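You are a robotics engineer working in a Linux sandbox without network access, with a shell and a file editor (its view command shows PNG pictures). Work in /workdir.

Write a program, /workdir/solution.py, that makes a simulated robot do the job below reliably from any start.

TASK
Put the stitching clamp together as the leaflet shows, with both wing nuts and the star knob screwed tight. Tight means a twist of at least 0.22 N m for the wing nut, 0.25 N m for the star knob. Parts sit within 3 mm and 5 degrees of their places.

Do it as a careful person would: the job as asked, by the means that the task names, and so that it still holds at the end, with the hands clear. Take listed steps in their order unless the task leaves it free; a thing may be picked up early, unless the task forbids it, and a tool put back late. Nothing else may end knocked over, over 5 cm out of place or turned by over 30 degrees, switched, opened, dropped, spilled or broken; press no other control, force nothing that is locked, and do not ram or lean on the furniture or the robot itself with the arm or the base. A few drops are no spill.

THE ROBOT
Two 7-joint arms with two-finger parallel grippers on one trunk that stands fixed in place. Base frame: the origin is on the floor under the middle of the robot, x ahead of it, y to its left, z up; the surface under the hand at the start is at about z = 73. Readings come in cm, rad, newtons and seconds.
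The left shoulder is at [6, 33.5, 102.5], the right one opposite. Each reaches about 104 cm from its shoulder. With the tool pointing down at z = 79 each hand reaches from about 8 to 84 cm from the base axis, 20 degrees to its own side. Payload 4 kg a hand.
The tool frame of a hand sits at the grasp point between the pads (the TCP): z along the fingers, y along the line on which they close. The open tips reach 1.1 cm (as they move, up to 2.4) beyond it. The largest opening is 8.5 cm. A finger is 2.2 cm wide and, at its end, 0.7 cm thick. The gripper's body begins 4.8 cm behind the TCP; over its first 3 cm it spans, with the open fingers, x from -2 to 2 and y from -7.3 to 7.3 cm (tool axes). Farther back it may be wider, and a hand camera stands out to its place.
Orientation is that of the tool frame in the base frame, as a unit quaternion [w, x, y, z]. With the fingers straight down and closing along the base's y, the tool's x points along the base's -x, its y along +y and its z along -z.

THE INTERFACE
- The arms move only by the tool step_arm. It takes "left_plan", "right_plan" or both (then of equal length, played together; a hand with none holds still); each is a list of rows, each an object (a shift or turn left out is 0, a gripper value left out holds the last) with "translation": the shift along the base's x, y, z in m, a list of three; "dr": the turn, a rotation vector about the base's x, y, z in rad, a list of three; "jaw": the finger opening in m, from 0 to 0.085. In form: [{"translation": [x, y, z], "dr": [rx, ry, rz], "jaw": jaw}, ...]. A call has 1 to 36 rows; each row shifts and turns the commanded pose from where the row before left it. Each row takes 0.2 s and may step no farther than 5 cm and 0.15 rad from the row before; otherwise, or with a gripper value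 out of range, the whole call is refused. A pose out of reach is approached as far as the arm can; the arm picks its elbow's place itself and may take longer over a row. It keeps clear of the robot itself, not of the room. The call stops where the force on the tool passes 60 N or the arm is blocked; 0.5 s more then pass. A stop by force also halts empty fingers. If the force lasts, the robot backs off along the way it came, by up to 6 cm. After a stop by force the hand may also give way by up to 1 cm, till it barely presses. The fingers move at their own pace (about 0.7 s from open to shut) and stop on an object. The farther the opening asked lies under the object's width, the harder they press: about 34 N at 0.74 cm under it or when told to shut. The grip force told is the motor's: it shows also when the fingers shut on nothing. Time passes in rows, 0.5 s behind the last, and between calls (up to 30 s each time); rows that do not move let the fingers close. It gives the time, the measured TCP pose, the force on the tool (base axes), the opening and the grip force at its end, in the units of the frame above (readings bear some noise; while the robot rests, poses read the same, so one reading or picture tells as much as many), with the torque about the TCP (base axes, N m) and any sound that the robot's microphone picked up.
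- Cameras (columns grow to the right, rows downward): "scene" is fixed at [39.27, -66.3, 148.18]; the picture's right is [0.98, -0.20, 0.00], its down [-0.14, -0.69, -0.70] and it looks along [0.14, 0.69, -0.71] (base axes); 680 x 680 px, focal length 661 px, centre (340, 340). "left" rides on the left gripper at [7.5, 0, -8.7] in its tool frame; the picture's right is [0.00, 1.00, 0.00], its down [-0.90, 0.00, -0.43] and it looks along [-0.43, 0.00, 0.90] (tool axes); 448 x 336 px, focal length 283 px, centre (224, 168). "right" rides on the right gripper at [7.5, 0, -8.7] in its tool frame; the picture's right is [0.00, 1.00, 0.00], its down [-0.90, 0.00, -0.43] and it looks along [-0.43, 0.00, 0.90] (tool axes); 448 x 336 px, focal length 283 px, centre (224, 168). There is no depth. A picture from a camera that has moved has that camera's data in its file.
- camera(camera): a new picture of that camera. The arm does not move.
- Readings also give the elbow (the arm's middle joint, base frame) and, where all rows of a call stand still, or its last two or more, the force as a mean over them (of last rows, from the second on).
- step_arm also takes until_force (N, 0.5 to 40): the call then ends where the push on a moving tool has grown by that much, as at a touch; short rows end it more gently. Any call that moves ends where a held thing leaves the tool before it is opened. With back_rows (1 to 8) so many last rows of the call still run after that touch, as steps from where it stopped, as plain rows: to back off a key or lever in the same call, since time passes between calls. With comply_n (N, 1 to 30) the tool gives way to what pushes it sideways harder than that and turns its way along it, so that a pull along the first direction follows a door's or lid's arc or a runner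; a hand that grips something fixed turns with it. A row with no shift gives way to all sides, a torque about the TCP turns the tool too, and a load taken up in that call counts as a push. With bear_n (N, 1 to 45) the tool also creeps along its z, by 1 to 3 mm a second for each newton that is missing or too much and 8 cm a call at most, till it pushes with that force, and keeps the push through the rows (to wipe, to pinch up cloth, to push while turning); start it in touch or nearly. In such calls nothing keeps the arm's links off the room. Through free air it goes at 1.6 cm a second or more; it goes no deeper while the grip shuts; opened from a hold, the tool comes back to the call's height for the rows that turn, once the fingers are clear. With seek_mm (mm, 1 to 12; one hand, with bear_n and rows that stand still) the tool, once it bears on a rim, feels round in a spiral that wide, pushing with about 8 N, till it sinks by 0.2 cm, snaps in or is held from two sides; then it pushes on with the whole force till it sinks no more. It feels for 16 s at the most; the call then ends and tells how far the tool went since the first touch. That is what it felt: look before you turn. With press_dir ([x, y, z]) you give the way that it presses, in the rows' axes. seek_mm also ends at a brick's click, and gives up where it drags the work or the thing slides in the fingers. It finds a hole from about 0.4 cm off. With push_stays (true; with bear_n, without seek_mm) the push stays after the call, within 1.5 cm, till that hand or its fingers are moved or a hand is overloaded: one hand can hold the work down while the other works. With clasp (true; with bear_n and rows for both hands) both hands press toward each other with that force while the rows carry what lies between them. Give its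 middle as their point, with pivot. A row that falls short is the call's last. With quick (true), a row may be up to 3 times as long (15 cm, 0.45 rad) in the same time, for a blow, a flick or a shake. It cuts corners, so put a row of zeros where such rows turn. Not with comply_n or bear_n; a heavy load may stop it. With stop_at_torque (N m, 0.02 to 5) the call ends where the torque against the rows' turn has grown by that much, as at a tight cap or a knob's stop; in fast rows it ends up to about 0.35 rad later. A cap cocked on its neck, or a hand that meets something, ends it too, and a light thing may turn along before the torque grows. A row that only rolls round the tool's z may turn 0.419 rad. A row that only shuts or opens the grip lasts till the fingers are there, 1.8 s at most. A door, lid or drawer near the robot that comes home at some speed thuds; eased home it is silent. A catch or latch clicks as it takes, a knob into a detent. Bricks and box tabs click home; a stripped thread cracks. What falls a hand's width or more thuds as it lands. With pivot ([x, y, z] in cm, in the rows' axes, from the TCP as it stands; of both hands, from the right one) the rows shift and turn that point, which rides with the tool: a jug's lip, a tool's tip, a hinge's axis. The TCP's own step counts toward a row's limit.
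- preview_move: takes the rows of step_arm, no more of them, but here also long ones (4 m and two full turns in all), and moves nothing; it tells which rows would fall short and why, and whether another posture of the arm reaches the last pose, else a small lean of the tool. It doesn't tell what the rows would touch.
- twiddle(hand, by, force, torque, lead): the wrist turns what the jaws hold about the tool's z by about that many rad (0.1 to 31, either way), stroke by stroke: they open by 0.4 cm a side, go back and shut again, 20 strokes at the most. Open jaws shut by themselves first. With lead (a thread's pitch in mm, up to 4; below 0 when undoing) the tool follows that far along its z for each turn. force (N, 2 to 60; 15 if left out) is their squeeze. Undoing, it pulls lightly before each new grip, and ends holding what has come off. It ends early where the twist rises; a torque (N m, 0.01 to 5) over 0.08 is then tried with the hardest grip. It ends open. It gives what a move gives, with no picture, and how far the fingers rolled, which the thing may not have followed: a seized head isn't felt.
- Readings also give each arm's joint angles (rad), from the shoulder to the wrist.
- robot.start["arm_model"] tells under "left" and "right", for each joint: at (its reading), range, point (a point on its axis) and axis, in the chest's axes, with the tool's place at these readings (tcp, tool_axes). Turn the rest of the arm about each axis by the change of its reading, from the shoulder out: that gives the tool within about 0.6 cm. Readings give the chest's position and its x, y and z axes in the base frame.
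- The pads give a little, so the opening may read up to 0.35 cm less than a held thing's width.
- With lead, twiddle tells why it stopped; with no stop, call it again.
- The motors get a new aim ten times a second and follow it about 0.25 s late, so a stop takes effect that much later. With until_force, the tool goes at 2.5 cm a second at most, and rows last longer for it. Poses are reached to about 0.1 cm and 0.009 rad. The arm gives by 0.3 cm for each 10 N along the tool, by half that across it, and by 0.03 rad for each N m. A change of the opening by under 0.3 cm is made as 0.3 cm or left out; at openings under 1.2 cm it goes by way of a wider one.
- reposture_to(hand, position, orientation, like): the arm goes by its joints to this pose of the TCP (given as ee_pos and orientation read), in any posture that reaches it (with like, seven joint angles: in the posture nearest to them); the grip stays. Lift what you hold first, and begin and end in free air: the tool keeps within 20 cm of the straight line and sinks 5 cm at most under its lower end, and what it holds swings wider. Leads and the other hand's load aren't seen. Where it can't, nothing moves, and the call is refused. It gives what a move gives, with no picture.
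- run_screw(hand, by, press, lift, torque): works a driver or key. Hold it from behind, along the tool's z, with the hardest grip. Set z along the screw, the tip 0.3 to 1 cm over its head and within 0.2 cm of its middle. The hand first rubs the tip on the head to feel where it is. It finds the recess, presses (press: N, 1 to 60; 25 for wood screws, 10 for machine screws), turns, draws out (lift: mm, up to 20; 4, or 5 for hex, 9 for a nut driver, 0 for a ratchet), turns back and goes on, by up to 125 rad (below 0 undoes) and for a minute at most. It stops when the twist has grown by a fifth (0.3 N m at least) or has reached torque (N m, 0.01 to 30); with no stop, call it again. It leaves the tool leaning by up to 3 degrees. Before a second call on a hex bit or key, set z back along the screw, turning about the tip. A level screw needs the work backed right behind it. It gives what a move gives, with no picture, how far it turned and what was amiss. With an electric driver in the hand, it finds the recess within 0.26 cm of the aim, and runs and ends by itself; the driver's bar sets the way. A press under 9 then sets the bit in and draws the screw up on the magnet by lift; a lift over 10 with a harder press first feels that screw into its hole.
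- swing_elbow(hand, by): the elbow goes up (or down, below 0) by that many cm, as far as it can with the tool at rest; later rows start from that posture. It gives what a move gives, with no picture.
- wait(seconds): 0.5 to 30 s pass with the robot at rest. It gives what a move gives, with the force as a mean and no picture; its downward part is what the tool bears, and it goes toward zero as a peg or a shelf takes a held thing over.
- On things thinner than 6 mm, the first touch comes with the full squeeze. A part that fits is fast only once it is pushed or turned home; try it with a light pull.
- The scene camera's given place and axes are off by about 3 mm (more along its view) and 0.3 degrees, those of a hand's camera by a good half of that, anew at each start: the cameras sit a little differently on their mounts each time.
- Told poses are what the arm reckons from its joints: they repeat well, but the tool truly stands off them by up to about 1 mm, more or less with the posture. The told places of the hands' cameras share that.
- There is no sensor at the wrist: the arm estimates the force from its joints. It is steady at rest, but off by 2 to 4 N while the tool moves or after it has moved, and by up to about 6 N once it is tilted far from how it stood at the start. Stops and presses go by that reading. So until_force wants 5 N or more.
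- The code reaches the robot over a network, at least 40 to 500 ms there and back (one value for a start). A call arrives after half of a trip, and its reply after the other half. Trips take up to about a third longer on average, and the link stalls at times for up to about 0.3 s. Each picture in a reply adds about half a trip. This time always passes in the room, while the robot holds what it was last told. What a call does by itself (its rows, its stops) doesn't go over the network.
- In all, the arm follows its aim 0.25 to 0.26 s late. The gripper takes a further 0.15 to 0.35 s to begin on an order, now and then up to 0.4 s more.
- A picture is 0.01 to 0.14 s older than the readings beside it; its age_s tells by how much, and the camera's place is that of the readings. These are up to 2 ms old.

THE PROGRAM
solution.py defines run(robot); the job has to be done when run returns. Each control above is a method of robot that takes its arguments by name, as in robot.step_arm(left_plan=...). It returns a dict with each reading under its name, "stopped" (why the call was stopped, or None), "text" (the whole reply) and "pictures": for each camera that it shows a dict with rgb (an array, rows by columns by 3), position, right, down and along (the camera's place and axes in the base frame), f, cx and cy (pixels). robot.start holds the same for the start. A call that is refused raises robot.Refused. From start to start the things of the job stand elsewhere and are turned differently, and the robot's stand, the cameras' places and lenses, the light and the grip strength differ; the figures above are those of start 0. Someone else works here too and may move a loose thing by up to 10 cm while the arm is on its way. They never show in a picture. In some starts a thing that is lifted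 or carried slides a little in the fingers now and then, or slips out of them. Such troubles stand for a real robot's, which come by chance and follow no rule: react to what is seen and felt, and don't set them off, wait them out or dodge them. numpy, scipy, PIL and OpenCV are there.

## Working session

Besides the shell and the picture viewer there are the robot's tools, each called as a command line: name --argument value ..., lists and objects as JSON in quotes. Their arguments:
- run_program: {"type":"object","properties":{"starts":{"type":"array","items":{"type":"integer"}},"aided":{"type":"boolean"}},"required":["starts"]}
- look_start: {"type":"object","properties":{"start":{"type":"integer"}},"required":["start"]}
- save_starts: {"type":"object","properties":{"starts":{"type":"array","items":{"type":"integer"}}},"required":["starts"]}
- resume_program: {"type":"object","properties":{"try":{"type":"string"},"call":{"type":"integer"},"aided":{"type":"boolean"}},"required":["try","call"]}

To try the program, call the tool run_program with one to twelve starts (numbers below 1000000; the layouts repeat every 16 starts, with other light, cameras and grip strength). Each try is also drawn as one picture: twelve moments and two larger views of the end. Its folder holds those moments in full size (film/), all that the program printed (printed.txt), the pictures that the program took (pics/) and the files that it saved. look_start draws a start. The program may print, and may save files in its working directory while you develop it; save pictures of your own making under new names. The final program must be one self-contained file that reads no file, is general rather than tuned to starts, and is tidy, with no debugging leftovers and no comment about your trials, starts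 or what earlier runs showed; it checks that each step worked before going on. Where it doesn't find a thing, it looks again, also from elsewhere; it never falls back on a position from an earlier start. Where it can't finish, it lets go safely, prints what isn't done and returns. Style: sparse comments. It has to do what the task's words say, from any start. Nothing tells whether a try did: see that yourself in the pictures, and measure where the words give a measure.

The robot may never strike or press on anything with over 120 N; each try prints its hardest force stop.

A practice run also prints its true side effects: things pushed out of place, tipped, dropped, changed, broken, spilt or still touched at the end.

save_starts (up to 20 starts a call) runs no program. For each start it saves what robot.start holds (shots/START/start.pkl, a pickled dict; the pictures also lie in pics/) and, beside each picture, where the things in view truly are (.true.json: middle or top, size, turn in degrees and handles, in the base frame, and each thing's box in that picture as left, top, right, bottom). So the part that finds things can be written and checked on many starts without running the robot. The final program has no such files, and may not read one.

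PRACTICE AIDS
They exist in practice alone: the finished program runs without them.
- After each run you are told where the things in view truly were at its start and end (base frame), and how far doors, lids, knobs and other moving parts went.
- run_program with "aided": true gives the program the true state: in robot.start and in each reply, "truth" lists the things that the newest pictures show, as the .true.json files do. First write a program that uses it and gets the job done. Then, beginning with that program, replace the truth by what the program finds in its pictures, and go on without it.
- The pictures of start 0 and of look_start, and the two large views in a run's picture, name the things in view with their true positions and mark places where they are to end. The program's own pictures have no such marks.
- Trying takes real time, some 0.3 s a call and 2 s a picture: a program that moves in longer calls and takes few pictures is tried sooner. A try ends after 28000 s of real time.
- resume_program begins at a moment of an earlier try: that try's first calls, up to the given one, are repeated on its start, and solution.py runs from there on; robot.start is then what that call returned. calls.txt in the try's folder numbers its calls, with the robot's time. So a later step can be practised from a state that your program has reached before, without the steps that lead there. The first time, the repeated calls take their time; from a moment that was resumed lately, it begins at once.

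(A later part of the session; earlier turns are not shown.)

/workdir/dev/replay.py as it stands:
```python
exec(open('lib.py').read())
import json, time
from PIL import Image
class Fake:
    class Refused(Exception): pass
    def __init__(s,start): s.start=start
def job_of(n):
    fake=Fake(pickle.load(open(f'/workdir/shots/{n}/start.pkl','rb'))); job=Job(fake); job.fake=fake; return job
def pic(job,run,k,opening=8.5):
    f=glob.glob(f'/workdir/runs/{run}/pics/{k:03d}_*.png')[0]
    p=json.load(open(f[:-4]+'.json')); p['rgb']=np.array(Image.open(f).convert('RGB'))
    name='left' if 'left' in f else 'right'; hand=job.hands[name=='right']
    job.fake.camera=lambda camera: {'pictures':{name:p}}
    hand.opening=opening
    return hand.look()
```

```bash
cd /workdir/dev; cat src/h_room.py; diff -r src_028 src | head -150
```

```text
# ---------------------------------------------------------------- knowing the table and moving over it

class Workplace:
    """Where the board, the leaflet, the clamp and the loose parts are."""

    def __init__(self, robot):
        self.hands = [Hand(robot, name) for name in ("left", "right")]
        self.board = find_board([View(p, told_camera(p)) for p in robot.start["pictures"].values()])[0]
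        self.leaflet, self.base, self.holder = None, None, None
        self.things, self.stale, self.fitted, self.todo, self.clamp = [], [], [], list(STEPS), BOLTED_JAW

    def clamp_with(self, *more):
        fitted, shape = [*self.fitted, *more], Shape(BOLTED_JAW.shape.step).add(BOLTED_JAW.shape, np.eye(4))
        for part, T in fitted:
            shape.add(part.shape, T, 0.3)
        faces = [part.face._replace(height=T[2, 3] + part.shape.hull[:, 2].max()) for part, T in fitted if part.face]
        return replace(BOLTED_JAW, shape=shape.done(), bears=tuple(faces))

    def add_to_clamp(self, part, seat):
        self.todo.pop(0)
        self.fitted.append((part, seat))
        place = carry(self.base, seat[:3, 3])
        self.things = [t for t in self.things if t.part is not part or norm(t.T[:3, 3] - place) > 2]
        self.clamp = self.clamp_with()

    def due(self):
        """The step that is under way, as a list."""
        return self.todo[:1] if self.base is not None else []

    def bodies(self, without=None):
        bodies = [body for t in self.things if t is not without for body in t.part.shape.at(t.T)]
        if self.leaflet is not None:
            bodies += [self.leaflet, *BOARD.at(self.board), *(carry(self.board, corners) for corners in FIXTURES)]
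        if self.base is not None:
            bodies += self.clamp.shape.at(self.base)
        if self.holder:
            bodies += [carry(self.holder.tool, box_corners(*box)) for box in gripper_boxes(self.holder.opening)]
        return bodies

    def blockers(self, point, without=None):
        return [half_spaces(body) for body in self.bodies(without)
                if body[:, 2].max() > point[2] - 0.6 and norm(point - np.clip(point, body.min(0), body.max(0))) < 7]

    def travel(self, hand, goal, opening=None):
        """Up, across and down, no higher than need be."""
        unchecked = [body for part, seat in self.due() if not hand.load
                     for z in (0, entry_height(part, seat)) for body in part.shape.at(self.base @ seat @ pose(Z * z))]
        relief, start = Relief(self.bodies() + unchecked), hand.aim
        cloud = gripper_cloud(min(math.ceil(max(hand.opening, opening or 0)), WIDEST)) * [1, 1, 1, 0] + [0, 0, 0, 1]
        if hand.load:
            cloud = np.vstack([cloud, cloud_of(hand.load.part, hand.load.held)])

        def clear(T):
            return (24.8 < hand.posture(T).span < 72.8 and relief.gap(T, cloud, 2) > 0
                    and carry(T, cloud[:, :3])[:, 2].min() > BOARD_TOP + 4)

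        for via, rise in itertools.product(((), (hand.mid_reach(),)), (0, 1.5, 3, 5, 7, 10, 14, 19, 25)):
            height = min(start[2, 3], goal[2, 3]) + rise
            stops = [raised_to(T, height) for T in (start, *via, goal)]
            if all(clear(T) for T in hand.path(stops, 2.0) if T[2, 3] > height - 0.01):
                return hand.go(*stops, goal, opening=opening)
        raise Trouble(f"the {hand.name} arm has no clear way")

    def park(self, hand):
        if hand.parked:
            return
        home = hand.upright_at((28, 52 * hand.side, 98), -1.5 * hand.side)
        try:
            self.travel(hand, home, WIDEST)
        except Trouble:
            hand.shift(8 * unit((hand.mid_reach() - hand.aim)[:3, 3]), until_force=5)
            self.travel(hand, home, WIDEST)
        hand.settle_elbow()
        hand.parked = True

    def use(self, hand):
        for other in self.hands:
            if other is not hand and other is not self.holder:
                self.park(other)

    def viewpoints(self, hand, point, height, relief, blockers):
        outward = unit((point - hand.shoulder) * [1, 1, 0])
        offsets = (0, 0), (-4, 0), (4, 0), (-8, 0), (0, 5), (8, 5), (-13, 2)
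        for (out, up), roll in itertools.product(offsets, np.arange(-6, 7) * 0.4):
            T = hand.upright_at(point + outward * out + Z * (height + up), roll)
            camera = T @ hand.mount
            x, y, z = carry(inverse(camera), point)
            if abs(x) < 0.5 * z and -0.42 * z < y < 0.25 * z:
                cost = hand.strain(T) + relief.tightness(T, gripper_cloud(WIDEST)) + 0.1 * (abs(out) + up)
                cost += 0.4 * hand.parked + 8 * hidden_by(blockers, point[None], camera[:3, 3])[0]
                if cost < NEVER:
                    yield cost + 0.05 * abs(roll - hand.roll), roll, T, camera[:3, 3]

    def look_round(self, point, blockers, height=10.5, count=3, hands=None):
        """Close views of a point from several sides."""
        relief, plans = Relief(self.bodies()), []
        for hand in hands or self.hands:
            options, chosen, total = list(self.viewpoints(hand, point, height, relief, blockers)), [], 0
            while options and len(chosen) < count:
                costs = [cost - 0.35 * min([11] + [norm(eye - c[3]) for c in chosen]) for cost, _, _, eye in options]
                total += min(costs)
                chosen.append(options[int(np.argmin(costs))])
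            if chosen:
                plans.append((total, hand, sorted(chosen, key=lambda c: c[1], reverse=hand.roll > 0)))
        for _, hand, chosen in sorted(plans, key=lambda plan: plan[0]):
            self.use(hand)
            views = [self.look_from(hand, T) for _, _, T, _ in chosen]
            if any(views):
                return [view for view in views if view]
        raise Trouble("no camera can be brought near")

    def look_from(self, hand, T):
        with contextlib.suppress(Trouble):
            self.travel(hand, T, WIDEST)
            return hand.look()
        log("  no look")  #DEV

    def overview(self, ahead):
        """Pictures of the whole board with the cameras looking straight down."""
        views = []
        self.use(None)
        x, y = (46, 0) if self.board is None else self.board[:2, 3]
        for hand in self.hands:
            self.use(hand)
            R = oriented(X * -hand.side * 0.4445, hand.side * PI / 2)
            for forward, out, z in ((-3, 35, 104), (4, 21, 104), (-3, 7, 104), (-3, 18, 118)):
                T = pose(np.array([x + forward + ahead, y + hand.side * out, z]) - R @ MOUNT[:3, 3], R)
                if hand.strain(T) < NEVER and Relief(self.bodies()).gap(T, gripper_cloud(WIDEST), 3) > 0:
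                    views.append(self.look_from(hand, T))
        return [view for view in views if view]

    def missing(self):
        """The parts that are neither on the clamp nor known on the table."""
        needed = [part for part, _ in self.todo]
        return [part for part in dict.fromkeys(needed) if needed.count(part) > sum(t.part is part for t in self.things)]

    def survey(self, ahead):
        """Finds the board, the clamp and the parts that show plainly; gives the spots where others may lie."""
        views = self.overview(ahead)
        board, share = find_board(views) if views else (None, 0)
        if share < 0.4:
            raise Trouble("the board isn't found")
        covers = [] if self.leaflet is None else [self.leaflet]
        clamps = [self.clamp] + [self.clamp_with(step) for step in self.due() if step[0] is DRILLED_JAW]
        joined = aligned(views, BOARD, board)
        base, clamp = max(((find_large(c, joined, board, covers), c) for c in clamps), key=lambda one: one[0].share)
        log("SURVEY board", P(board), round(share, 2), "base", base.T is not None and P(base.T), round(base.share, 2))  #DEV
        if base.share < 0.5:
            raise Trouble("the bolted jaw isn't found")
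        due = self.todo[0][0]
        earlier = [t for t in self.things if t.part is not due]
        hints = [t.middle() - 0.7 * Z for t in self.things if t.part is due and not due.face]
        self.board, self.base, self.things = board, flat_pose(*base.T[:2, 3], BOARD_TOP, yaw_of(base.T)), []
        for part in (DRILLED_JAW, SPACER, SHIM, PAD):
            if part in self.missing():
                shown = joined if part is DRILLED_JAW else views
                found = find_large(part, shown, board, covers + clamp.shape.at(base.T))
                for above, slant in ((0, 1), (1.8, 0), (3.2, 0), (5, 0), (8, 0), (3.2, 1), (6, 1)):
                    if found.share < 0.62 and clamp is self.clamp and part is due:
                        found = max(found, find_large(part, shown, board, covers, above, slant), key=lambda s: s.share)
                log("  ", part.name, found.T is not None and P(found.T), round(found.share, 2))  #DEV
                if found.share > 0.5:
                    self.things.append(Thing(part, found.T))
                    covers += part.shape.at(found.T)
        if self.leaflet is None:
            self.leaflet = find_leaflet(views, board, covers + clamp.shape.at(base.T) + BOARD.at(board))
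            log("   leaflet", carry(inverse(board), self.leaflet)[[0, 4], :2].round(1).tolist())  #DEV
        fine, dark = self.spots(views, covers + [self.leaflet], clamp)
        (dark if due is KNOB else fine)[:0] = hints
        places = {part: dark if part is KNOB else fine for part in self.missing() if not part.face}
        found = [(recognise(part, views, place, board), part) for part in places for place in places[part]]
        found.sort(key=lambda one: -one[0].evidence)
        self.add_things([Thing(part, s.T) for s, part in found if s.share > 0.66] + earlier)
        return fine, dark

    def spots(self, views, covers, clamp):
        """The finely drawn and the dark spots round the clamp and on it."""
        bodies = clamp.shape.at(self.base)
        wide = [np.ptp(piece[:, 1]) > 4 for piece in clamp.shape.pieces]
        stands = [carry(self.board, corners) for corners in FIXTURES[:5]]
        xs, ys = np.arange(-55, 55, CELL), np.arange(-20, 32, CELL)
        fine, dark = spots(views, self.board, xs, ys, (0, -BOARD_THICKNESS), covers + bodies + stands)
        if self.fitted:
            xs, ys = np.arange(-17, 17, CELL), np.arange(-2, 2.1, CELL)
            grid = carry(self.base, [(x, y, 0) for y in ys for x in xs])
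            tops = Relief(itertools.compress(bodies, wide)).heights(grid).reshape(len(ys), -1) - BOARD_TOP
            more = spots(views, self.base, xs, ys, (tops,), covers + [b for b, w in zip(bodies, wide) if not w])
            fine, dark = fine + more[0][:3], more[1][:1] + dark
        return fine, dark

    def add_things(self, things):
        for thing in things:
            if thing.part in self.missing() and not self.taken(thing.middle(), 2.2) and self.loose(thing.part, thing.T):
                self.things.append(thing)
                log("  ", thing.part.name, P(thing.T))  #DEV

    def loose(self, part, T):
        """What is screwed on, or sits on the bolt of another step, must not be lifted."""
        x, y, _ = carry(inverse(self.base) @ T, part.shape.middle)
        on = [bolt for bolt in BOLTS if math.hypot(x - bolt, y) < 1 and not part.face]
        return not on or on[0] == self.todo[0][1][0, 3] and not (part.threaded and tilt_of(T) < 0.2)

    def taken(self, place, apart):
        return any(norm(t.middle() - place - Z * 0.7) < apart for t in self.things if not t.part.face)

    def search(self, fine, dark, near):
        """Looks closely for the small parts still missing: at new spots first, and first round the given place."""
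        def rank(place):
            times_seen = sum(norm((place - old)[:2]) < 1.5 for old in self.stale)
            return times_seen, near is not None and norm((place - near)[:2]) > 14

        fixtures, doubtful = [carry(self.board, corners.mean(0)) for corners in FIXTURES], []
        for kinds, places in (((KNOB,), dark), ((SPRING, WASHER, NUT), fine), ((WASHER,), fixtures[5:])):
            tried, skipped = [], [] if kinds == (WASHER,) else fixtures
            for place in sorted(places, key=rank):
                parts = [part for part in kinds if part in self.missing()]
                known = self.taken(place, 3) or any(norm(place - other) < 2.2 for other in skipped + tried)
                if parts and not known and len(tried) < 7:
                    tried.append(place)
                    with contextlib.suppress(Trouble):
                        doubtful.append(self.examine(place, parts))
                        self.add_things([thing for share, thing in doubtful[-1:] if share > 0.62])
            self.stale += places + tried
        self.add_things([thing for share, thing in sorted(doubtful, key=lambda one: -one[0]) if share > 0.46])

    def examine(self, place, parts):
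        """The likeliest of the parts at a place, and how well it fits."""
        how = {"span": 1.8, "blockers": self.blockers(place + 0.5 * Z)}
        views = self.look_round(place + 0.5 * Z, how["blockers"])
        found = [(recognise(part, views, place, self.board, **how), part) for part in parts]
        if max(one.share for one, _ in found) < 0.66:
            found = [(identify(part, views, [pose(place)], self.board, **how), part) for part in parts]
        log("   examine", place.round(1), [(p.name, f.T is not None and P(f.T), round(f.share, 2), round(f.evidence, 1)) for f, p in found])  #DEV
        best, part = max(found, key=lambda one: one[0].share + 0.01 * one[0].evidence - 0.1 * (one[1] is WASHER))
        return certainty(part, best, views, how["blockers"]), Thing(part, best.T)

    def inspect(self, thing):
        """Finds a loose part's exact pose from close by; gives the views."""
        part, middle = thing.part, thing.middle()
        blockers = self.blockers(middle, thing)
        views = self.look_round(middle, blockers, 10 + 0.2 * np.ptp(part.shape.hull[:, 0]))
        if part is DRILLED_JAW:
            thing.T = right_way_round(thing.T, views, blockers)
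        T, _ = fit(part.shape, thing.T, views, freedom(part, thing.T), blockers=blockers)
        found = sighting(part, T, views, blockers)
        log("  inspect", part.name, P(found.T), round(found.share, 2))  #DEV
        # the arm's small errors differ from view to view
        singly = [fit(part.shape, found.T, [view], (0.1, 0.1, 0, 0, 0, 0), (3, 2, 1.5), blockers)[1] for view in views]
        log("  singly", np.round(singly, 2))  #DEV
        if found.share < 0.68 and np.median(singly) < 0.8:
            foot = pose([*middle[:2], carry(thing.T, part.shape.hull)[:, 2].min()], thing.T[:3, :3])
            feet = [foot] if thing.doubt is None else [shifted(foot, thing.doubt * k) for k in (-1, 0, 1)]
            afresh = identify(part, views, feet, self.board, span=2.0, blockers=blockers)
            found = max(found, afresh, key=lambda s: s.share)
            log("  identify", part.name, P(found.T), round(found.share, 2))  #DEV
        if found.share < 0.45 and np.median(singly) < 0.8 or not self.loose(part, found.T):
            raise Trouble(f"the {part.name} isn't where it was")
        thing.T, thing.doubt = levelled(part, found.T), None
        return views

    def refit_base(self, views, *others, blockers=()):
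        """Finds the clamp's exact pose, as it is known or with one of the other shapes; gives the pose as seen."""
        def best(guesses):
            spread = (0.3, 0.3, 0.2, 0.002, 0.002, 0.02)
            fits = [best_fit(clamp.shape, guesses, views, spread, blockers=blockers) for clamp in (self.clamp, *others)]
            return max(fits, key=lambda result: result[1])

        base, share = best([self.base])
        if share < 0.62:
            nudges = itertools.product((-1, 0, 1), (-0.7, 0, 0.7), (0,), (-0.04, 0, 0.04))
            base, share = best([self.base @ flat_pose(*nudge) for nudge in nudges])
        log("  base", P(base), round(share, 2))  #DEV
        shape = self.clamp.shape
        if share < 0.5 and agreement(shape, base, aligned(views, shape, base, blockers), blockers)[0] < 0.68:
            raise Trouble("the bolted jaw isn't where it was")
        self.base = flat_pose(*base[:2, 3], (base[2, 3] + BOARD_TOP) / 2, yaw_of(base))
        return base
diff -r src_028/a_geom.py src/a_geom.py
2a3
> import copy
diff -r src_028/d_vision.py src/d_vision.py
40a41,46
>     def moved(self, T):
>         view = copy.copy(self)
>         view.camera, view.covers = T @ self.camera, [carry(T, corners) for corners in self.covers]
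>         view.fingers = [planes @ inverse(T) for planes in self.fingers]
>         return view
> 
160a167,172
> 
> 
> def aligned(views, shape, T, blockers=()):
>     """The views, each rid of the arm's small error in that posture by how it shows a shape whose pose is known."""
>     seen = [fit(shape, T, [view], (0.12, 0.12, 0.1, 0, 0, 0.005), (5, 3, 2, 1.5), blockers)[0] for view in views]
>     return [view.moved(T @ inverse(S)) for view, S in zip(views, seen)]
diff -r src_028/e_find.py src/e_find.py
118c118
<             for found in (peaks(fine, 1.9, 24), peaks(blots, 3, 4))]
---
>             for found in (peaks(fine, 1.9, 24), peaks(blots, 3, 7))]
190a191,200
> 
> 
> def right_way_round(T, views, blockers):
>     """End for end, the drilled jaw's sides and two of its holes fit the pictures too."""
>     def share(guess):
>         T, _ = fit(shape, guess, views, LEANING, blockers=blockers)
>         return agreement(shape, T, aligned(views, shape, T, blockers), blockers)[0]
> 
>     shape = DRILLED_JAW.shape
>     return max([T, *(turned(T, carry(T, x * X), PI * Z) for x in (0, -1.5))], key=share)
diff -r src_028/h_room.py src/h_room.py
147c147,148
<         base, clamp = max(((find_large(c, views, board, covers), c) for c in clamps), key=lambda one: one[0].share)
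---
>         joined = aligned(views, BOARD, board)
>         base, clamp = max(((find_large(c, joined, board, covers), c) for c in clamps), key=lambda one: one[0].share)
152a154
>         hints = [t.middle() - 0.7 * Z for t in self.things if t.part is due and not due.face]
156c158,159
<                 found = find_large(part, views, board, covers + clamp.shape.at(base.T))
---
>                 shown = joined if part is DRILLED_JAW else views
>                 found = find_large(part, shown, board, covers + clamp.shape.at(base.T))
159c162
<                         found = max(found, find_large(part, views, board, covers, above, slant), key=lambda s: s.share)
---
>                         found = max(found, find_large(part, shown, board, covers, above, slant), key=lambda s: s.share)
167a171
>         (dark if due is KNOB else fine)[:0] = hints
186c190
<             fine, dark = fine + more[0][:3], dark[:2] + more[1][:1]
---
>             fine, dark = fine + more[0][:3], more[1][:1] + dark
191c195
<             if thing.part in self.missing() and not self.taken(thing.middle(), 2.2):
---
>             if thing.part in self.missing() and not self.taken(thing.middle(), 2.2) and self.loose(thing.part, thing.T):
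194a199,204
>     def loose(self, part, T):
>         """What is screwed on, or sits on the bolt of another step, must not be lifted."""
>         x, y, _ = carry(inverse(self.base) @ T, part.shape.middle)
>         on = [bolt for bolt in BOLTS if math.hypot(x - bolt, y) < 1 and not part.face]
>         return not on or on[0] == self.todo[0][1][0, 3] and not (part.threaded and tilt_of(T) < 0.2)
> 
205c215
<         for kinds, places in (((KNOB,), dark[:3]), ((SPRING, WASHER, NUT), fine), ((WASHER,), fixtures[5:])):
---
>         for kinds, places in (((KNOB,), dark), ((SPRING, WASHER, NUT), fine), ((WASHER,), fixtures[5:])):
233a244,245
>         if part is DRILLED_JAW:
>             thing.T = right_way_round(thing.T, views, blockers)
246c258
<         if found.share < 0.45:
---
>         if found.share < 0.45 and np.median(singly) < 0.8 or not self.loose(part, found.T):
263c275,276
<         if share < 0.5:
---
>         shape = self.clamp.shape
>         if share < 0.5 and agreement(shape, base, aligned(views, shape, base, blockers), blockers)[0] < 0.68:
diff -r src_028/i_job.py src/i_job.py
216c216,218
<             base = self.refit_base(views, blockers=[half_spaces(carry(self.base @ seat, reach))])
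---
>             covered = [half_spaces(carry(self.base @ seat, reach))]
>             base = self.refit_base(views, blockers=covered)
>             views = aligned(views, self.clamp.shape, base, covered)
337c339,340
<                 return self.put_down(hand, place)
---
>                 self.put_down(hand, place)
>                 return self.things.append(Thing(part, place))
```

```bash
cd /workdir/dev; export OMP_NUM_THREADS=1 OPENBLAS_NUM_THREADS=1; cat lib.py; ls ../runs | tail -30; sed -n 640,660p ../runs/028_start58/calls.txt | cut -c1-260; cat ../runs/028_start58/pics/652_*.json; time python3 off37.py
```

```text
"""offline helpers"""
import glob,pickle,sys,types
for _f in sorted(glob.glob('/workdir/dev/src/[a-z]_*.py')): exec(compile(open(_f).read(),_f,'exec'))
sys.path.insert(0,'/workdir/dev')
from util import grid
np.set_printoptions(precision=3,suppress=True,linewidth=200)
PARTS={p.name:p for p in (BOLTED_JAW,DRILLED_JAW,PAD,SPACER,SHIM,SPRING,WASHER,NUT,KNOB)}
SHAPES={k:p.shape for k,p in PARTS.items()}
def log(*a): print(*a)
def keep(*v): pass
def P(T):
    return f"[{T[0,3]:.2f} {T[1,3]:.2f} {T[2,3]:.2f} y{math.degrees(yaw_of(T)):.1f} t{math.degrees(tilt_of(T)):.1f}]"
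def load_raw(run):
    out=[]
    with open(glob.glob(f'/workdir/runs/{run}*/views.pkl')[0],'rb') as f:
        while True:
            try: out.append(pickle.load(f))
            except EOFError: break
    return out
def as_view(d):
    H,W=d['rgb'].shape[:2]
    v=View(dict(rgb=d['rgb'],f=d['f'],cx=W/2,cy=H/2),d['camera'],[carry(d['tool'],box_corners(*b)) for b in gripper_boxes(d['opening'])[:9]+[-0.1,0.1,-0.05,0.05,0,0.05]]); v.tool=d['tool']; v.opening=d['opening']; v.hand=d['hand']
    return v
def overlay(v,items,scale=3,box=None,gamma=0.75,blockers=()):
    im=cv2.resize((255*(v.rgb/255.)**gamma).astype('u1'),None,fx=scale,fy=scale,interpolation=cv2.INTER_CUBIC)
    allp=[]
    for k,(sh,T) in enumerate(items):
        sh=SHAPES[sh] if isinstance(sh,str) else sh
        uv=(v.outline(sh,T,blockers)[1]+.5)*scale-.5
        for u in uv:
            cv2.circle(im,(int(u[0]+.5),int(u[1]+.5)),0 if scale<3 else 1,[(255,0,0),(255,0,255),(0,255,255),(255,255,0)][k%4],-1)
        allp.append(uv)
    if box:
        c=allp[0].mean(0) if len(allp[0]) else np.array(im.shape[1::-1])/2
        x=int(np.clip(c[0]-box/2,0,im.shape[1]-box)); y=int(np.clip(c[1]-box/2,0,im.shape[0]-box)); im=im[y:y+box,x:x+box]
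    return im
TRUE={'bolted clamp jaw':'bolted jaw','drilled clamp jaw':'drilled jaw','jaw pad':'jaw pad','spacer block':'spacer','leather shim':'shim','clamp spring':'spring','clamp washer':'washer','wing nut':'wing nut','star knob':'star knob','stitching clamp work board':'board','stitching clamp leaflet':'leaflet'}
def survey_set(n):
    folder=glob.glob(f'/workdir/runs/0[01][09]_start{n}')[0]
    meta=pickle.load(open(folder+'/meta.pkl','rb'))
    V=[as_view(d) for d in load_raw(folder.split('/')[-1]+'/../'+folder.split('/')[-1][:-0 or None])] if False else []
    with open(folder+'/views.pkl','rb') as f:
        while True:
            try: V.append(as_view(pickle.load(f)))
            except EOFError: break
    things={}
    for t in meta['things']: things.setdefault(TRUE[t['name']],[]).append(t)
    return V,meta['tags'],things,meta
DEV = {}
022_start35
022_start37
022_start39
022_start41
022_start42
022_start43
022_start44
022_start45
022_start46
022_start47
024_start44
025_start33
026_start45
027_start47
028_start48
028_start49
028_start50
028_start51
028_start52
028_start53
028_start54
028_start55
028_start56
028_start57
028_start58
028_start59
030_start53
032_start51
033_start54
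034_start58
640 1240.6 s step_arm
641 1243.6 s reposture_to
642 1247.2 s step_arm
643 1247.3 s camera
644 1249.0 s step_arm
645 1249.1 s camera
646 1251.5 s step_arm
647 1251.7 s camera
648 1253.4 s step_arm
649 1253.5 s camera
650 1257.0 s step_arm
651 1258.7 s reposture_to
652 1261.6 s step_arm
653 1261.7 s camera
654 1263.4 s step_arm
655 1263.5 s camera
656 1265.2 s step_arm
657 1265.3 s camera
658 1267.2 s step_arm
659 1267.3 s camera
660 1282.5 s step_arm
{"position": [55.49, -5.0, 97.17], "right": [0.5049, 0.8632, 0.0044], "down": [0.7812, -0.4591, 0.423], "along": [0.3671, -0.2101, -0.9061], "f": 282.9, "cx": 224.0, "cy": 168.0, "age_s": 0.04}before [62.03 -33.19 74.49 y33.6 t0.0] 0.7440022388635228 ['[62.02 -33.17 74.49 y33.6 t0.0]', '[62.04 -33.18 74.49 y33.6 t0.0]', '[61.98 -33.21 74.49 y33.6 t0.0]', '[62.04 -33.20 74.49 y33.6 t0.0]'] tool [61.96 -33.12 81.59 y-26.2 t179.7] [0.051 0.02  7.095]
before [49.51 -13.14 74.49 y29.9 t0.0] 0.685414786556212 ['[49.49 -13.11 74.49 y29.7 t0.0]', '[49.51 -13.12 74.49 y29.7 t0.0]', '[49.50 -13.16 74.49 y30.0 t0.0]', '[49.54 -13.16 74.49 y29.9 t0.0]'] tool [49.45 -13.18 81.70 y-30.0 t179.8] [ 0.025 -0.09   7.202]
  held [-0.03 0.00 -0.00 y-0.2 t0.2] 0.49 slid [0.09 -0.01 -0.24 y-0.1 t0.1] 0.65
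652 [0.03 0.   0.  ]
     free [-0.03 -0.01 -0.15 y-0.2 t2.1] 0.69
  held [-0.13 0.00 -0.00 y0.0 t0.2] 0.52 slid [0.09 -0.01 -0.50 y-0.0 t0.1] 0.71
654 [-0.09 -0.01  0.5 ]
     free [0.00 -0.01 -0.44 y-0.0 t1.7] 0.73
  held [-0.06 -0.00 -0.00 y0.3 t0.0] 0.3 slid [0.08 -0.01 -0.55 y0.4 t0.1] 0.69
666 [-0.08 -0.01  0.55]
     free [-0.09 -0.00 0.03 y0.5 t2.4] 0.51
  held [-0.05 -0.00 -0.00 y0.1 t0.0] 0.29 slid [0.08 -0.01 -0.54 y0.5 t0.1] 0.68
668 [-0.08 -0.01  0.54]
     free [-0.07 -0.00 0.01 y0.3 t2.7] 0.51
  held [-0.05 -0.01 -0.00 y-0.2 t0.0] 0.26 slid [0.07 -0.01 -0.54 y0.1 t0.1] 0.68
678 [-0.07 -0.01  0.54]
     free [-0.07 0.01 0.13 y0.4 t4.7] 0.51
  held [-0.04 0.00 -0.00 y-0.1 t0.1] 0.29 slid [0.07 -0.01 -0.54 y0.3 t0.1] 0.71
680 [-0.07 -0.01  0.54]
     free [-0.10 -0.01 0.05 y-0.0 t2.8] 0.54
  held [0.03 -0.01 0.00 y-0.7 t0.0] 0.44 slid [0.14 0.00 -0.25 y-0.4 t0.0] 0.64
818 [-0.14  0.    0.25]
     free [0.13 0.01 -0.28 y-0.7 t1.2] 0.67
  held [0.03 -0.00 0.00 y-0.8 t0.0] 0.45 slid [0.15 0.00 -0.28 y-0.5 t0.0] 0.65
820 [-0.15  0.    0.28]
     free [0.13 0.01 -0.29 y-0.6 t1.4] 0.7
real	0m4.490s
user	0m3.720s
sys	0m0.379s
```

```bash
cd /workdir/dev; cat src/c_parts.py; cat src/f_hand.py
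```

```text
# ---------------------------------------------------------------- the parts, each with z up from the face it rests on

BOLTS, BOLT_TOP, THREAD_PITCH = (-10.75, -4.25, 4.75), 8.17, 0.125
PINS_X, PINS_TOP = 15.0, 3.35
BOARD_THICKNESS = 1.5
BOARD_TOP = 73.0 + BOARD_THICKNESS


def across(profile, half_width):
    return [(x, y, z) for x, z in profile for y in (-half_width, half_width)]


def bolted_jaw():
    s = Shape(0.4)
    tip = [(10.25, 1.76), (12.25, 0), (17.25, 2.0), (17.25, 2.98), (12.75, 2.98)]
    s.slab([(-17.25, 0), *tip[1:], tip[0], (-17.25, 1.76)], 5.0, solid=False)
    s.blocks(box_corners(-17.25, 12.25, -2.5, 2.5, 0, 1.76), across(tip, 2.5))
    s.step = 0.15
    for x in BOLTS:
        s.prism(circle(0.395, 24, x), 5.7, BOLT_TOP - 0.12, rims=(0, 0))
        s.ring(circle(0.31, 12, x), BOLT_TOP)
    for y in (-1.3, 1.3):
        s.ring(circle(0.22, 12, PINS_X, y), PINS_TOP)
    return s.done()


def drilled_jaw():
    s = Shape(0.4)
    tip = [(8.5, 0), (11.1, -1.22), (15.5, -1.22), (15.5, -0.2), (10.5, 1.78)]
    s.slab([(-15.5, 0), *tip, (-15.5, 1.78)], 5.0, solid=False)
    s.blocks(box_corners(-15.5, 10.5, -2.5, 2.5, 0, 1.78), across(tip, 2.5),
             box_corners(11.1, 15.4, -2.5, 2.5, -1.62, -1.22))
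    s.step = 0.1
    for x in BOLTS:
        s.ring(circle(0.44, 16, x - 1.75), 1.78)
    return s.done()


def plate(length, width, thickness, corner, hole, hole_x):
    s = Shape(0.25).prism(rounded(length, width, corner), 0, thickness, rims=(0.5, 1))
    s.step = 0.1
    for x in (-hole_x, hole_x):
        s.ring(circle(hole, 16, x), thickness).ring(circle(hole, 16, x), 0, -1)
    return s.done()


def washer():
    s = Shape(0.15).prism(circle(1.195, 36), 0, 0.2, rims=(0.3, 1))
    return s.ring(circle(0.445, 16), 0.2).ring(circle(0.445, 16), 0, -1).done()


def wing_nut():
    s = Shape(0.12).prism(circle(0.77), 0, 1.0, rims=(0.3, 1), sides=0.4)
    s.ring(circle(0.43, 16), 1.0).ring(circle(0.43, 16), 0, -1)
    wing = np.array([(0.7, 0.27), (1.83, 0.97), (1.88, 1.4), (1.86, 1.78), (1.62, 2.0), (1.08, 2.0), (0.68, 1.0)])
    for side in (-1, 1):
        s.slab(wing * [side, 1], 0.31, rims=(0.7, 0.7), sides=0.7)
    return s.done()


def star_knob():
    star = circle(1, 60) * (1.9 + 0.3 * np.cos(np.arange(60) * PI / 5))[:, None]
    s = Shape(0.15, creases=0.4).prism(star, 1.35, 2.38, solid=False)
    lobes = np.array([(2.2, 0), (2.0, 0.42), (1.35, 0.75), (-1.35, 0.75), (-2.0, 0.42)])
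    lobes = np.vstack([at_height(np.vstack([lobes, -lobes]), z) for z in (1.35, 2.38)])
    s.blocks(*(lobes @ turn(Z * k * PI / 3) for k in range(3)))
    return s.prism(circle(0.8), 0, 1.35, rims=(0.5, 0), sides=0.5).done()


def spring():
    s = Shape(0.12).prism(circle(0.68), 0.1, 3.36, rims=(0.8, 0.8), sides=0.6)
    for z, facing in itertools.product(np.linspace(0.55, 2.85, 6), (-1, 1)):
        s.ring(circle(0.65), z, facing, 0.8)
    s.ring(circle(0.5), 3.36, 1, 0.6).ring(circle(0.5), 0.1, -1, 0.6)
    return s.blocks(at_height(circle(0.68), 0).tolist() + [Z]).done()


# the tool's yaw, the width, the fingertips' height and how much higher they may be, a cost, a shift along x,
# the turn by which the fingers square the part, the tool's pitches, and how far the width may shrink as the part turns
Grip = namedtuple("Grip", "yaw width tips spare cost along skew pitches slack",
                  defaults=(0, 0, 0, tuple(np.arange(-12, 13) / 4), 0))
# log red/green, log green/blue and log brightness against the board's green; size and height of the top face
Face = namedtuple("Face", "colour length width height")


@dataclass(eq=False)
class Part:
    name: str
    shape: Shape
    period: float
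    grips: tuple = ()
    face: Face = None
    stand: float = 0.0
    threaded: bool = False
    most_tilt: float = 180
    bears: tuple = ()


def plate_grips(tips, spare):
    return tuple(Grip(0, 5.0, tips, spare, abs(along) / 3, along) for along in (0, -3, 3))


def corner_grips(outline):
    for yaw in (k * PI / 12 for k in range(12) if k % 6):
        width = round(float(np.ptp(outline @ (-math.sin(yaw), math.cos(yaw)))), 1)
        yield Grip(yaw, width, 0, 0.15, 4, pitches=(-0.25, 0, 0.25), slack=width - np.ptp(outline, axis=0).min())


def washer_grips():
    """The rim well inside the pads' lower corners; a washer that lies flat leaves them only the very corner."""
    for pitch in np.arange(-5, 6) / 4:
        sin, cos = math.sin(pitch), math.cos(pitch)
        tips, along = 0.1 - 0.4 * cos - 0.5 * abs(sin), 0.6 * sin - 0.5 * np.sign(sin) * cos
        yield Grip(0, 2.35, tips, 0.15, 0, along, pitches=(pitch,))
    for pitch in (-0.25, 0.25):
        yield Grip(0, 2.35, -0.4, 0.6, 1.5, -2.2 * pitch, pitches=(pitch,))


BOLTED_JAW = Part("bolted jaw", bolted_jaw(), 2 * PI, face=Face((0.46, 0.13, 0.36), 34.5, 5, 1.9), most_tilt=0)
DRILLED_JAW = Part("drilled jaw", drilled_jaw(), 2 * PI, (Grip(0, 5.0, 0.1, 0.9, along=-1),),
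                   Face((0.44, 0.1, 0.5), 31, 5, 4.0), stand=0.75, most_tilt=30)
PAD = Part("jaw pad", plate(5, 4.3, 0.4, 0.48, 0.3, 1.3), PI,
           (Grip(0, 4.3, 0, 0.15), Grip(PI / 2, 5.0, 0, 0.15, 1), *corner_grips(rounded(5, 4.3, 0.48))),
           Face((0.66, 0.05, -0.2), 5, 4.3, 1.0), stand=0.8, most_tilt=90)
SPACER = Part("spacer", plate(12.5, 5, 3, 0.35, 0.45, 3.25), PI, plate_grips(1.0, 0.9),
              Face((0.62, 0.05, -0.7), 12.5, 5, 2.6))
SHIM = Part("shim", plate(12.5, 5, 0.4, 0.38, 0.45, 3.25), PI, plate_grips(-0.45, 0.57),
            Face((0.76, 0.32, 0), 12.5, 5, 1.0), stand=0.8)
SPRING = Part("spring", spring(), 0, (Grip(0, 1.38, 1.4, 0.8),), most_tilt=90)
WASHER = Part("washer", washer(), 0, tuple(washer_grips()), stand=0.8, most_tilt=90)
NUT = Part("wing nut", wing_nut(), PI,
           (*(Grip(yaw, 1.52, 0.25, 0.45, 2.4 * abs(yaw), skew=yaw) for yaw in (0, 0.5, -0.5)),
            *(Grip(PI / 2, 3.7, 0.25, 1.0, 2 + abs(x), x) for x in (0, 0.5, -0.5)),
            *(Grip(0, 0.31, 1.05, 0.55, 5, x) for x in (1.4, -1.4))), threaded=True)
KNOB = Part("star knob", star_knob(), PI / 3,
            (Grip(0, 4.0, 1.1, 0.6), Grip(PI / 6, 4.35, 1.1, 0.6, 1.2)), threaded=True)

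# the leaflet's order; each seat is in the bolted jaw's frame
STEPS = [(PAD, flat_pose(PINS_X, 0, 2.98, PI / 2)),
         (SPACER, flat_pose(-7.5, 0, 1.76, 0)),
         (SHIM, flat_pose(-7.5, 0, 4.76, 0)),
         (SPRING, flat_pose(BOLTS[2], 0, 1.76, 0)),
         (DRILLED_JAW, flat_pose(1.75, 0, 5.16, 0)),
         *((WASHER, flat_pose(x, 0, 6.94, 0)) for x in BOLTS),
         *((part, flat_pose(x, 0, 7.14, 0)) for part, x in zip((NUT, NUT, KNOB), BOLTS))]


def entry_height(part, seat):
    """How far above its seat a part first meets the pins or bolts."""
    return (PINS_TOP if part is PAD else BOLT_TOP) - seat[2, 3]


# ---------------------------------------------------------------- the gripper, in its tool frame

MOUNT = pose((7.5, 0, -8.7), turn(Y * -0.4445) @ turn(Z * PI / 2))
WIDEST = 8.5


def open_fingers():
    s = Shape(0.15)
    lines = [((-1.1, 4.27, -2.4), (-1.1, 4.27, 0.8), -Y), ((-0.8, 4.27, 1.13), (0.8, 4.27, 1.13), -Y),
             ((1.14, 4.37, 0.69), (1.14, 4.78, 0.69), X), ((1.14, 4.88, 0.55), (1.14, 4.88, -2.55), X),
             ((1.14, 4.5, -2.67), (1.14, 4.83, -2.67), X)]
    for (a, b, normal), mirror in itertools.product(lines, (np.ones(3), np.array([1, -1, 1]))):
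        s.edge(a * mirror, b * mirror, normal * mirror, normal * mirror, crease=True)
    return s.blocks(box_corners(-0.1, 0.1, -4.7, 4.7, -0.9, -0.7)).done()


OPEN_FINGERS = open_fingers()


def finger_reach(opening):
    return float(np.interp(opening, (0, 1, 2.4, 4, 5, 6, 7, 8.5), (2.45, 2.44, 2.38, 2.23, 2.08, 1.88, 1.63, 1.09)))


def gripper_boxes(opening):
    """Rows of x0, x1, y0, y1, z0, z1: the two pads first, then the rest of the fingers, the body and the cameras."""
    tip, half = finger_reach(opening), opening / 2
    finger = [(-1.1, 1.1, half, half + 0.72, tip - 3.8, tip),
              (-1.0, 1.0, half, half + 1.3, tip - 4.4, tip - 0.6),
              (-1.6, 1.6, half, half + 3.3, tip - 6.5, tip - 4.2),
              (-2.0, 2.0, half, 6.4 + 0.13 * opening, -9.6, tip - 6.2)]
    boxes = [b for x0, x1, y0, y1, z0, z1 in finger for b in ((x0, x1, y0, y1, z0, z1), (x0, x1, -y1, -y0, z0, z1))]
    body = [(-2, 2, -4.2, 4.2, -10, -4.8), (-4, 4, -4, 4, -34, -9.8)]
    cameras = [(-5.7, -3, -2.5, 2.5, -12.5, -8.1), (6.5, 10.1, -1.8, 1.8, -12.5, -8.1), (3, 8.2, -5, 5, -19, -12.5)]
    return np.array(boxes + body + cameras)


@functools.lru_cache(None)
def gripper_cloud(opening, boxes=None):
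    """Points on the gripper, each with the share of a margin that it has to keep above things."""
    clouds = []
    for box in gripper_boxes(opening)[:boxes]:
        spacing = np.clip(-box[5] / 6, 0.55, 1.6)
        grid = np.stack(np.meshgrid(*(np.linspace(a, b, 2 + int((b - a) / spacing)) for a, b in box.reshape(3, 2))), -1)
        clouds.append(grid[(np.isclose(grid, box[::2]) | np.isclose(grid, box[1::2])).any(-1)])
    cloud, tip = np.vstack(clouds), finger_reach(opening)
    return np.column_stack([cloud, np.clip((tip - cloud[:, 2] - 1) / 4, 0, 1)])


# ---------------------------------------------------------------- the hands

UPPER_ARM, FOREARM, WRIST = 42.0, 31.5, 30.95
STILL = (np.zeros(3), np.zeros(3))
Posture = namedtuple("Posture", "lean yaw middle span bend")


def oriented(lean, yaw):
    return turn(lean) @ turn(Z * yaw) @ DOWN


def steps_between(poses):
    return [(b[:3, 3] - a[:3, 3], turn_of(b[:3, :3] @ a[:3, :3].T)) for a, b in zip(poses, poses[1:])]


def plan_from(rows):
    return [{"translation": [float(v) / 100 for v in shift], "dr": [float(v) for v in spin],
             **{"jaw": float(np.clip(cm, 0, WIDEST)) / 100 for cm in opening}} for shift, spin, *opening in rows]


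class Hand:
    def __init__(self, robot, name):
        self.robot, self.name, self.side = robot, name, 1 if name == "left" else -1
        self.read(robot.start)
        self.aim, self.parked, self.load, self.idle_torques = self.tool, False, None, []
        picture = robot.start["pictures"][name]
        self.camera_offset = told_camera(picture)[:3, 3] - (self.tool @ MOUNT)[:3, 3]
        self.calibrate(picture)
        self.shoulder = np.array(robot.start["arm_model"][name]["point"][1]) + robot.start["chest position"]

    def read(self, reply):
        w, x, y, z = reply[self.name + "_orientation"]
        self.tool = pose(reply[self.name + "_ee_pos"], Rotation.from_quat([x, y, z, w]).as_matrix())
        self.opening, self.torque = reply[self.name + "_width"], reply[self.name + "_wrist_torque"][2]
        self.roll, self.stopped = -self.side * reply[self.name + "_joint angles"][6], reply["stopped"]
        self.reply = reply  #DEV

    def calibrate(self, picture):
        """Finds how the camera sits on its mount from where it shows the open fingers."""
        spread = [0.15, 0.15, 0.2] + [0.003] * 3
        fingers, _ = fit(OPEN_FINGERS, np.eye(4), [View(picture, MOUNT)], spread, (12, 9, 6, 4, 2.5, 1.5))
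        self.mount = inverse(fingers) @ MOUNT

    def look(self):
        self.last = self.robot.camera(camera=self.name)  #DEV
        picture = self.last["pictures"][self.name]  #DEV
        #FINAL picture = self.robot.camera(camera=self.name)["pictures"][self.name]
        tool = shifted(told_camera(picture), -self.camera_offset) @ inverse(MOUNT)
        boxes = gripper_boxes(self.opening)[:9] + [-0.1, 0.1, -0.05, 0.05, 0, 0.05]
        view = View(picture, tool @ self.mount, [carry(tool, box_corners(*b)) for b in boxes])
        view.tool, view.hand = tool, self
        keep(view, self)  #DEV
        return view

    def posture(self, T):
        """The tool's lean and yaw; with the elbow up, the yaw at the last joint's mid-range, the reach and the bend."""
        axis = T[:3, 2]
        lean = unit(np.array([axis[1], -axis[0], 0])) * math.atan2(norm(axis[:2]), -axis[2])
        out = T[:3, 3] - WRIST * axis - self.shoulder
        span, along, outward, upright = norm(out), unit(out), unit(out * [1, 1, 0]), turn(-lean)
        share = np.clip((FOREARM ** 2 + span ** 2 - UPPER_ARM ** 2) / (2 * span * FOREARM), -1, 1)
        forearm = share * along - math.sqrt(1 - share ** 2) * unit(Z - along * along[2])
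        ahead = upright @ forearm
        ahead += outward * max(0, 0.4 - ahead @ outward)
        middle = math.atan2(ahead[1], ahead[0]) + self.side * PI
        yaw = middle + wrapped(yaw_of(upright @ T[:3, :3] @ DOWN) - middle)
        return Posture(lean, yaw, middle, span, math.acos(np.clip(forearm @ axis, -1, 1)))

    def upright_at(self, point, roll):
        return pose(point, oriented(np.zeros(3), self.posture(pose(point, DOWN)).middle + roll))

    def mid_reach(self):
        return pose(self.shoulder + 42 * unit((self.aim[:3, 3] - self.shoulder) * [1, 1, 0]) - 8 * Z, self.aim[:3, :3])

    def strain(self, T):
        """A cost that grows toward the ends of the arm's reach."""
        lean, yaw, middle, span, bend = self.posture(T)
        roll = abs(yaw - middle)
        if not 25.3 < span < 72 or roll > 2.65 or bend > 1.9 or norm(lean) > 1.06 or T[0, 3] - WRIST * T[0, 2] < 13:
            return NEVER
        return 0.01 * span + 0.4 * max(span - 68, 28 - span, 0) + 2 * max(roll - 2.1, 0) + 3 * max(bend - 1.65, 0)

    def path(self, goals, pace=4.5):
        """Poses a row apart along straight lines, keeping the last joint in its range; a long roll comes first."""
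        poses, start = [self.aim], self.posture(self.aim)
        yaw0 = start.middle + self.roll + wrapped(start.yaw - start.middle - self.roll)
        for goal in goals:
            end, here = self.posture(goal), poses[-1][:3, 3]
            shift, yaw1 = goal[:3, 3] - here, yaw0 + wrapped(end.yaw - yaw0)
            if abs(yaw1 - end.middle) > 2.75 and (norm(shift[:2]) > 3 or abs(yaw1 - yaw0) > 0.1):
                yaw1 = end.yaw
            if abs(yaw1 - yaw0) > 0.3:
                bound = max(abs(yaw0 - start.middle), abs(yaw1 - end.middle))
                rolled = np.clip(yaw1, start.middle - bound, start.middle + bound)
                yaws = np.linspace(yaw0, rolled, 1 + math.ceil(abs(rolled - yaw0) / 0.41))
                poses, yaw0 = poses + [pose(here, oriented(start.lean, yaw)) for yaw in yaws[1:]], rolled
            count = math.ceil(max(norm(shift) / pace, (norm(end.lean - start.lean) + abs(yaw1 - yaw0)) / 0.13) - 1e-6)
            for t in np.linspace(0, 1, count + 1)[1:]:
                lean = start.lean + (end.lean - start.lean) * t
                poses.append(pose(here + shift * t, oriented(lean, yaw0 + (yaw1 - yaw0) * t)))
            start, yaw0 = end, yaw1
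        return poses

    def reaches(self, *goals):
        poses = self.path(goals)
        rows = steps_between([*poses[:-1:math.ceil(len(poses) / 35)], poses[-1]]) or [STILL]
        try:
            reply = self.robot.preview_move(**{self.name + "_plan": plan_from(rows)})
        except self.robot.Refused:
            return False
        log("    preview", self.name, reply["text"][:150])  #DEV
        return "fall short" not in reply["text"]

    def play(self, rows, **options):
        """Plays rows of (shift, turn[, opening]). True if all of them ran through."""
        self.parked = False
        for first in range(0, len(rows), 36):
            for shift, spin, *_ in rows[first:first + 36]:
                self.aim = pose(self.aim[:3, 3] + shift, turn(spin) @ self.aim[:3, :3])
            self.read(self.robot.step_arm(**{self.name + "_plan": plan_from(rows[first:first + 36])}, **options))
            log_move(self, rows[first:first + 36], options)  #DEV
            miss = inverse(self.aim) @ self.tool
            cut_short = self.stopped or norm(miss[:3, 3]) > 0.45 or norm(turn_of(miss[:3, :3])) > 0.04
            if cut_short:
                self.aim = self.tool
            if self.load and (self.opening < self.load.width - 0.5 or "left the tool" in (self.stopped or "")):
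                name, self.load = self.load.part.name, None
                raise Trouble(f"the {name} slipped out of the fingers")
            if cut_short:
                return False
        return True

    def move(self, *goals, pace=4.5, opening=None, **options):
        rows = steps_between(self.path(goals, pace)) + [STILL]
        if opening is not None:
            rows[0] = (*rows[0], opening)
        return self.play(rows, **options)

    def go(self, *goals, **how):
        if not self.move(*goals, **how):
            raise Trouble(f"the {self.name} arm didn't get through")

    def shift(self, by, **how):
        return self.move(shifted(self.aim, by), **how)

    def home_in(self, goal, point=(0, 0, 0)):
        """Goes to the goal and takes out what the joints' friction leaves over at the given point of the tool."""
        self.go(goal)
        for _ in range(2):
            miss = carry(goal, point) - carry(self.tool, point)
            if norm(miss[:2]) < 0.06 and abs(turn_of(goal[:3, :3] @ self.tool[:3, :3].T)[2]) < 0.004:
                break
            better = goal @ inverse(self.tool) @ self.aim
            self.go(shifted(better, Z * 0.6), better)

    def grip(self, opening):
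        return self.play([(*STILL, opening), STILL])

    def settle_elbow(self):
        x, y, z, w = (float(v) for v in Rotation.from_matrix(self.aim[:3, :3]).as_quat())
        like = [-0.7, 0.1, 0.0, 2.0, 0.0, 1.1, -self.side * self.roll]
        try:
            self.read(self.robot.reposture_to(hand=self.name, position=self.aim[:3, 3].tolist(),
                                              orientation=[w, x, y, z], like=like))
            log_move(self, [], "reposture")  #DEV
            self.aim = self.tool
        except self.robot.Refused:
            pass
```

```bash
cd /workdir/runs; for r in 021_* 022_*; do echo == $r; awk '/STEP (star knob|wing nut)/{p=1} /STEP (washer|pad|spacer)/{p=0} p && /STEP|held \[|touch depth|circle|TROUBLE|truth/' $r/printed.txt | cut -c1-170 | tail -18; done 2>/dev/null | tail -230
```

```text
== 021_start3
== 021_start4
== 021_start9
== 022_start32
== 022_start33
== 022_start35
== 022_start37
== 022_start39
== 022_start41
== 022_start42
== 022_start43
== 022_start44
== 022_start45
== 022_start46
== 022_start47
```

```bash
cd /workdir/runs; ls 022_start32; wc -l 02[12]_*/printed.txt | tail -20; head -30 022_start32/printed.txt | cut -c1-200; cat ../dev/src/dev_log.py
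```

```text
calls.txt
film
film.png
log.txt
pics
printed.txt
solution.py
views.pkl
   0 021_start3/printed.txt
   0 021_start4/printed.txt
   0 021_start9/printed.txt
   4 022_start32/printed.txt
   8 022_start33/printed.txt
   3 022_start35/printed.txt
   3 022_start37/printed.txt
   3 022_start39/printed.txt
   3 022_start41/printed.txt
   3 022_start42/printed.txt
   4 022_start43/printed.txt
   8 022_start44/printed.txt
   9 022_start45/printed.txt
   3 022_start46/printed.txt
   8 022_start47/printed.txt
  59 total
jaw pad: the jaw pad slipped out of the fingers
drilled jaw: the drilled jaw slipped out of the fingers
washer: the washer slipped out of the fingers
star knob: the star knob has been moved


import pickle, time, traceback
np.set_printoptions(precision=3, suppress=True, linewidth=220, legacy="1.25")
LOG = open("log.txt", "w")
KEPT = []
T0 = time.time()
def log(*a):
    print(*a, file=LOG, flush=True)
def P(T):
    return f"[{T[0,3]:.2f} {T[1,3]:.2f} {T[2,3]:.2f} y{math.degrees(yaw_of(T)):.1f} t{math.degrees(tilt_of(T)):.1f}]"
def log_move(h, rows, options):
    r = h.reply; n = h.name; p = h.posture(h.tool)
    extra = {k: v for k, v in r.items() if not k.startswith(("left", "right", "chest", "stopped")) and k not in ("text", "pictures", "truth", "clock", "stopped")}
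    log(f"      {r['clock']:.1f} {n[0]} n{len(rows)} {h.tool[:3,3].round(2)} e{(h.tool[:3,3]-h.aim[:3,3]).round(2)} roll {h.roll:.2f}/{p.yaw-p.middle:.2f} q6 {r[n+'_joint angles'][5]:.2f}/{p.bend:.2f} ez{r[n+'_elbow'][2]:.0f} w{h.opening} {r[n+'_finger_force']} F{np.round(r[n+'_force'],1)} Tz{h.torque}", options or "", (h.stopped or "")[:200 if "left the" in (h.stopped or "") else 75], extra or "")
def keep(view, h=None):
    d = dict(rgb=view.rgb, f=view.f, hand=h.name if h else None, camera=view.camera, tool=getattr(view, "tool", None), opening=h.opening if h else None, held=h.load.held if h.load else None, part=h.load.part.name if h.load else None)
    view.number = len(KEPT); KEPT.append(0)
    with open("views.pkl", "ab") as f:
        pickle.dump(d, f)
    log(f"      view {view.number}")
TRUE={'drilled clamp jaw':'drilled jaw','jaw pad':'jaw pad','spacer block':'spacer','leather shim':'shim','clamp spring':'spring','clamp washer':'washer','wing nut':'wing nut','star knob':'star knob'}
def log_truth(h, believed, T, share):
    part = h.load.part; mid = carry(believed, part.shape.middle)
    c = [np.array(t["centre"]) for t in h.last.get("truth", []) if TRUE.get(t["name"]) == part.name and "centre" in t]
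    c = min(c, key=lambda p: norm(p - mid), default=None)
    log("  inhand", part.name, "fit", ((carry(T, part.shape.middle) - mid) @ h.tool[:3, :3]).round(2), round(share, 2), "true", c is not None and ((c - mid) @ h.tool[:3, :3]).round(2))
DEV = {}
```

```bash
cd /workdir/runs; for r in 022_*; do echo == $r; awk '/STEP (star knob)/{p=1} /STEP (washer|pad|spacer)/{p=0} p && /STEP|held \[|touch depth|circle|TROUBLE|truth/' $r/log.txt | cut -c1-170 | tail -12; done 2>/dev/null | tail -130
```

```text
== 022_start32
STEP star knob 0
TROUBLE the star knob has been moved 
STEP star knob 1
  touch depth 0.27
== 022_start33
== 022_start35
STEP star knob 0
  touch depth 0.29
== 022_start37
STEP star knob 0
TROUBLE the star knob has been moved 
STEP star knob 1
  touch depth 0.22
== 022_start39
STEP star knob 0
  touch depth -0.04
  circle 0.12 sank 0.0
  circle 0.18 sank -0.02
  circle 0.24 sank -0.01
  circle 0.3 sank -0.02
  touch depth -0.25
  circle 0.12 sank 0.0
  circle 0.18 sank 0.0
  circle 0.24 sank 0.2
== 022_start41
STEP star knob 0
  touch depth 0.23
== 022_start42
STEP star knob 0
  touch depth 0.24
== 022_start43
STEP star knob 0
  touch depth 0.25
== 022_start44
== 022_start45
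== 022_start46
STEP star knob 0
  touch depth 0.25
== 022_start47
  touch depth -0.41
  circle 0.12 sank 0.01
  circle 0.18 sank 0.02
  circle 0.24 sank 0.02
  circle 0.3 sank 0.01
TROUBLE the left arm didn't get through 
STEP star knob 2
TROUBLE the star knob isn't found 
STEP star knob 3
  touch depth -0.34
  circle 0.12 sank 0.01
  circle 0.18 sank 0.17
```

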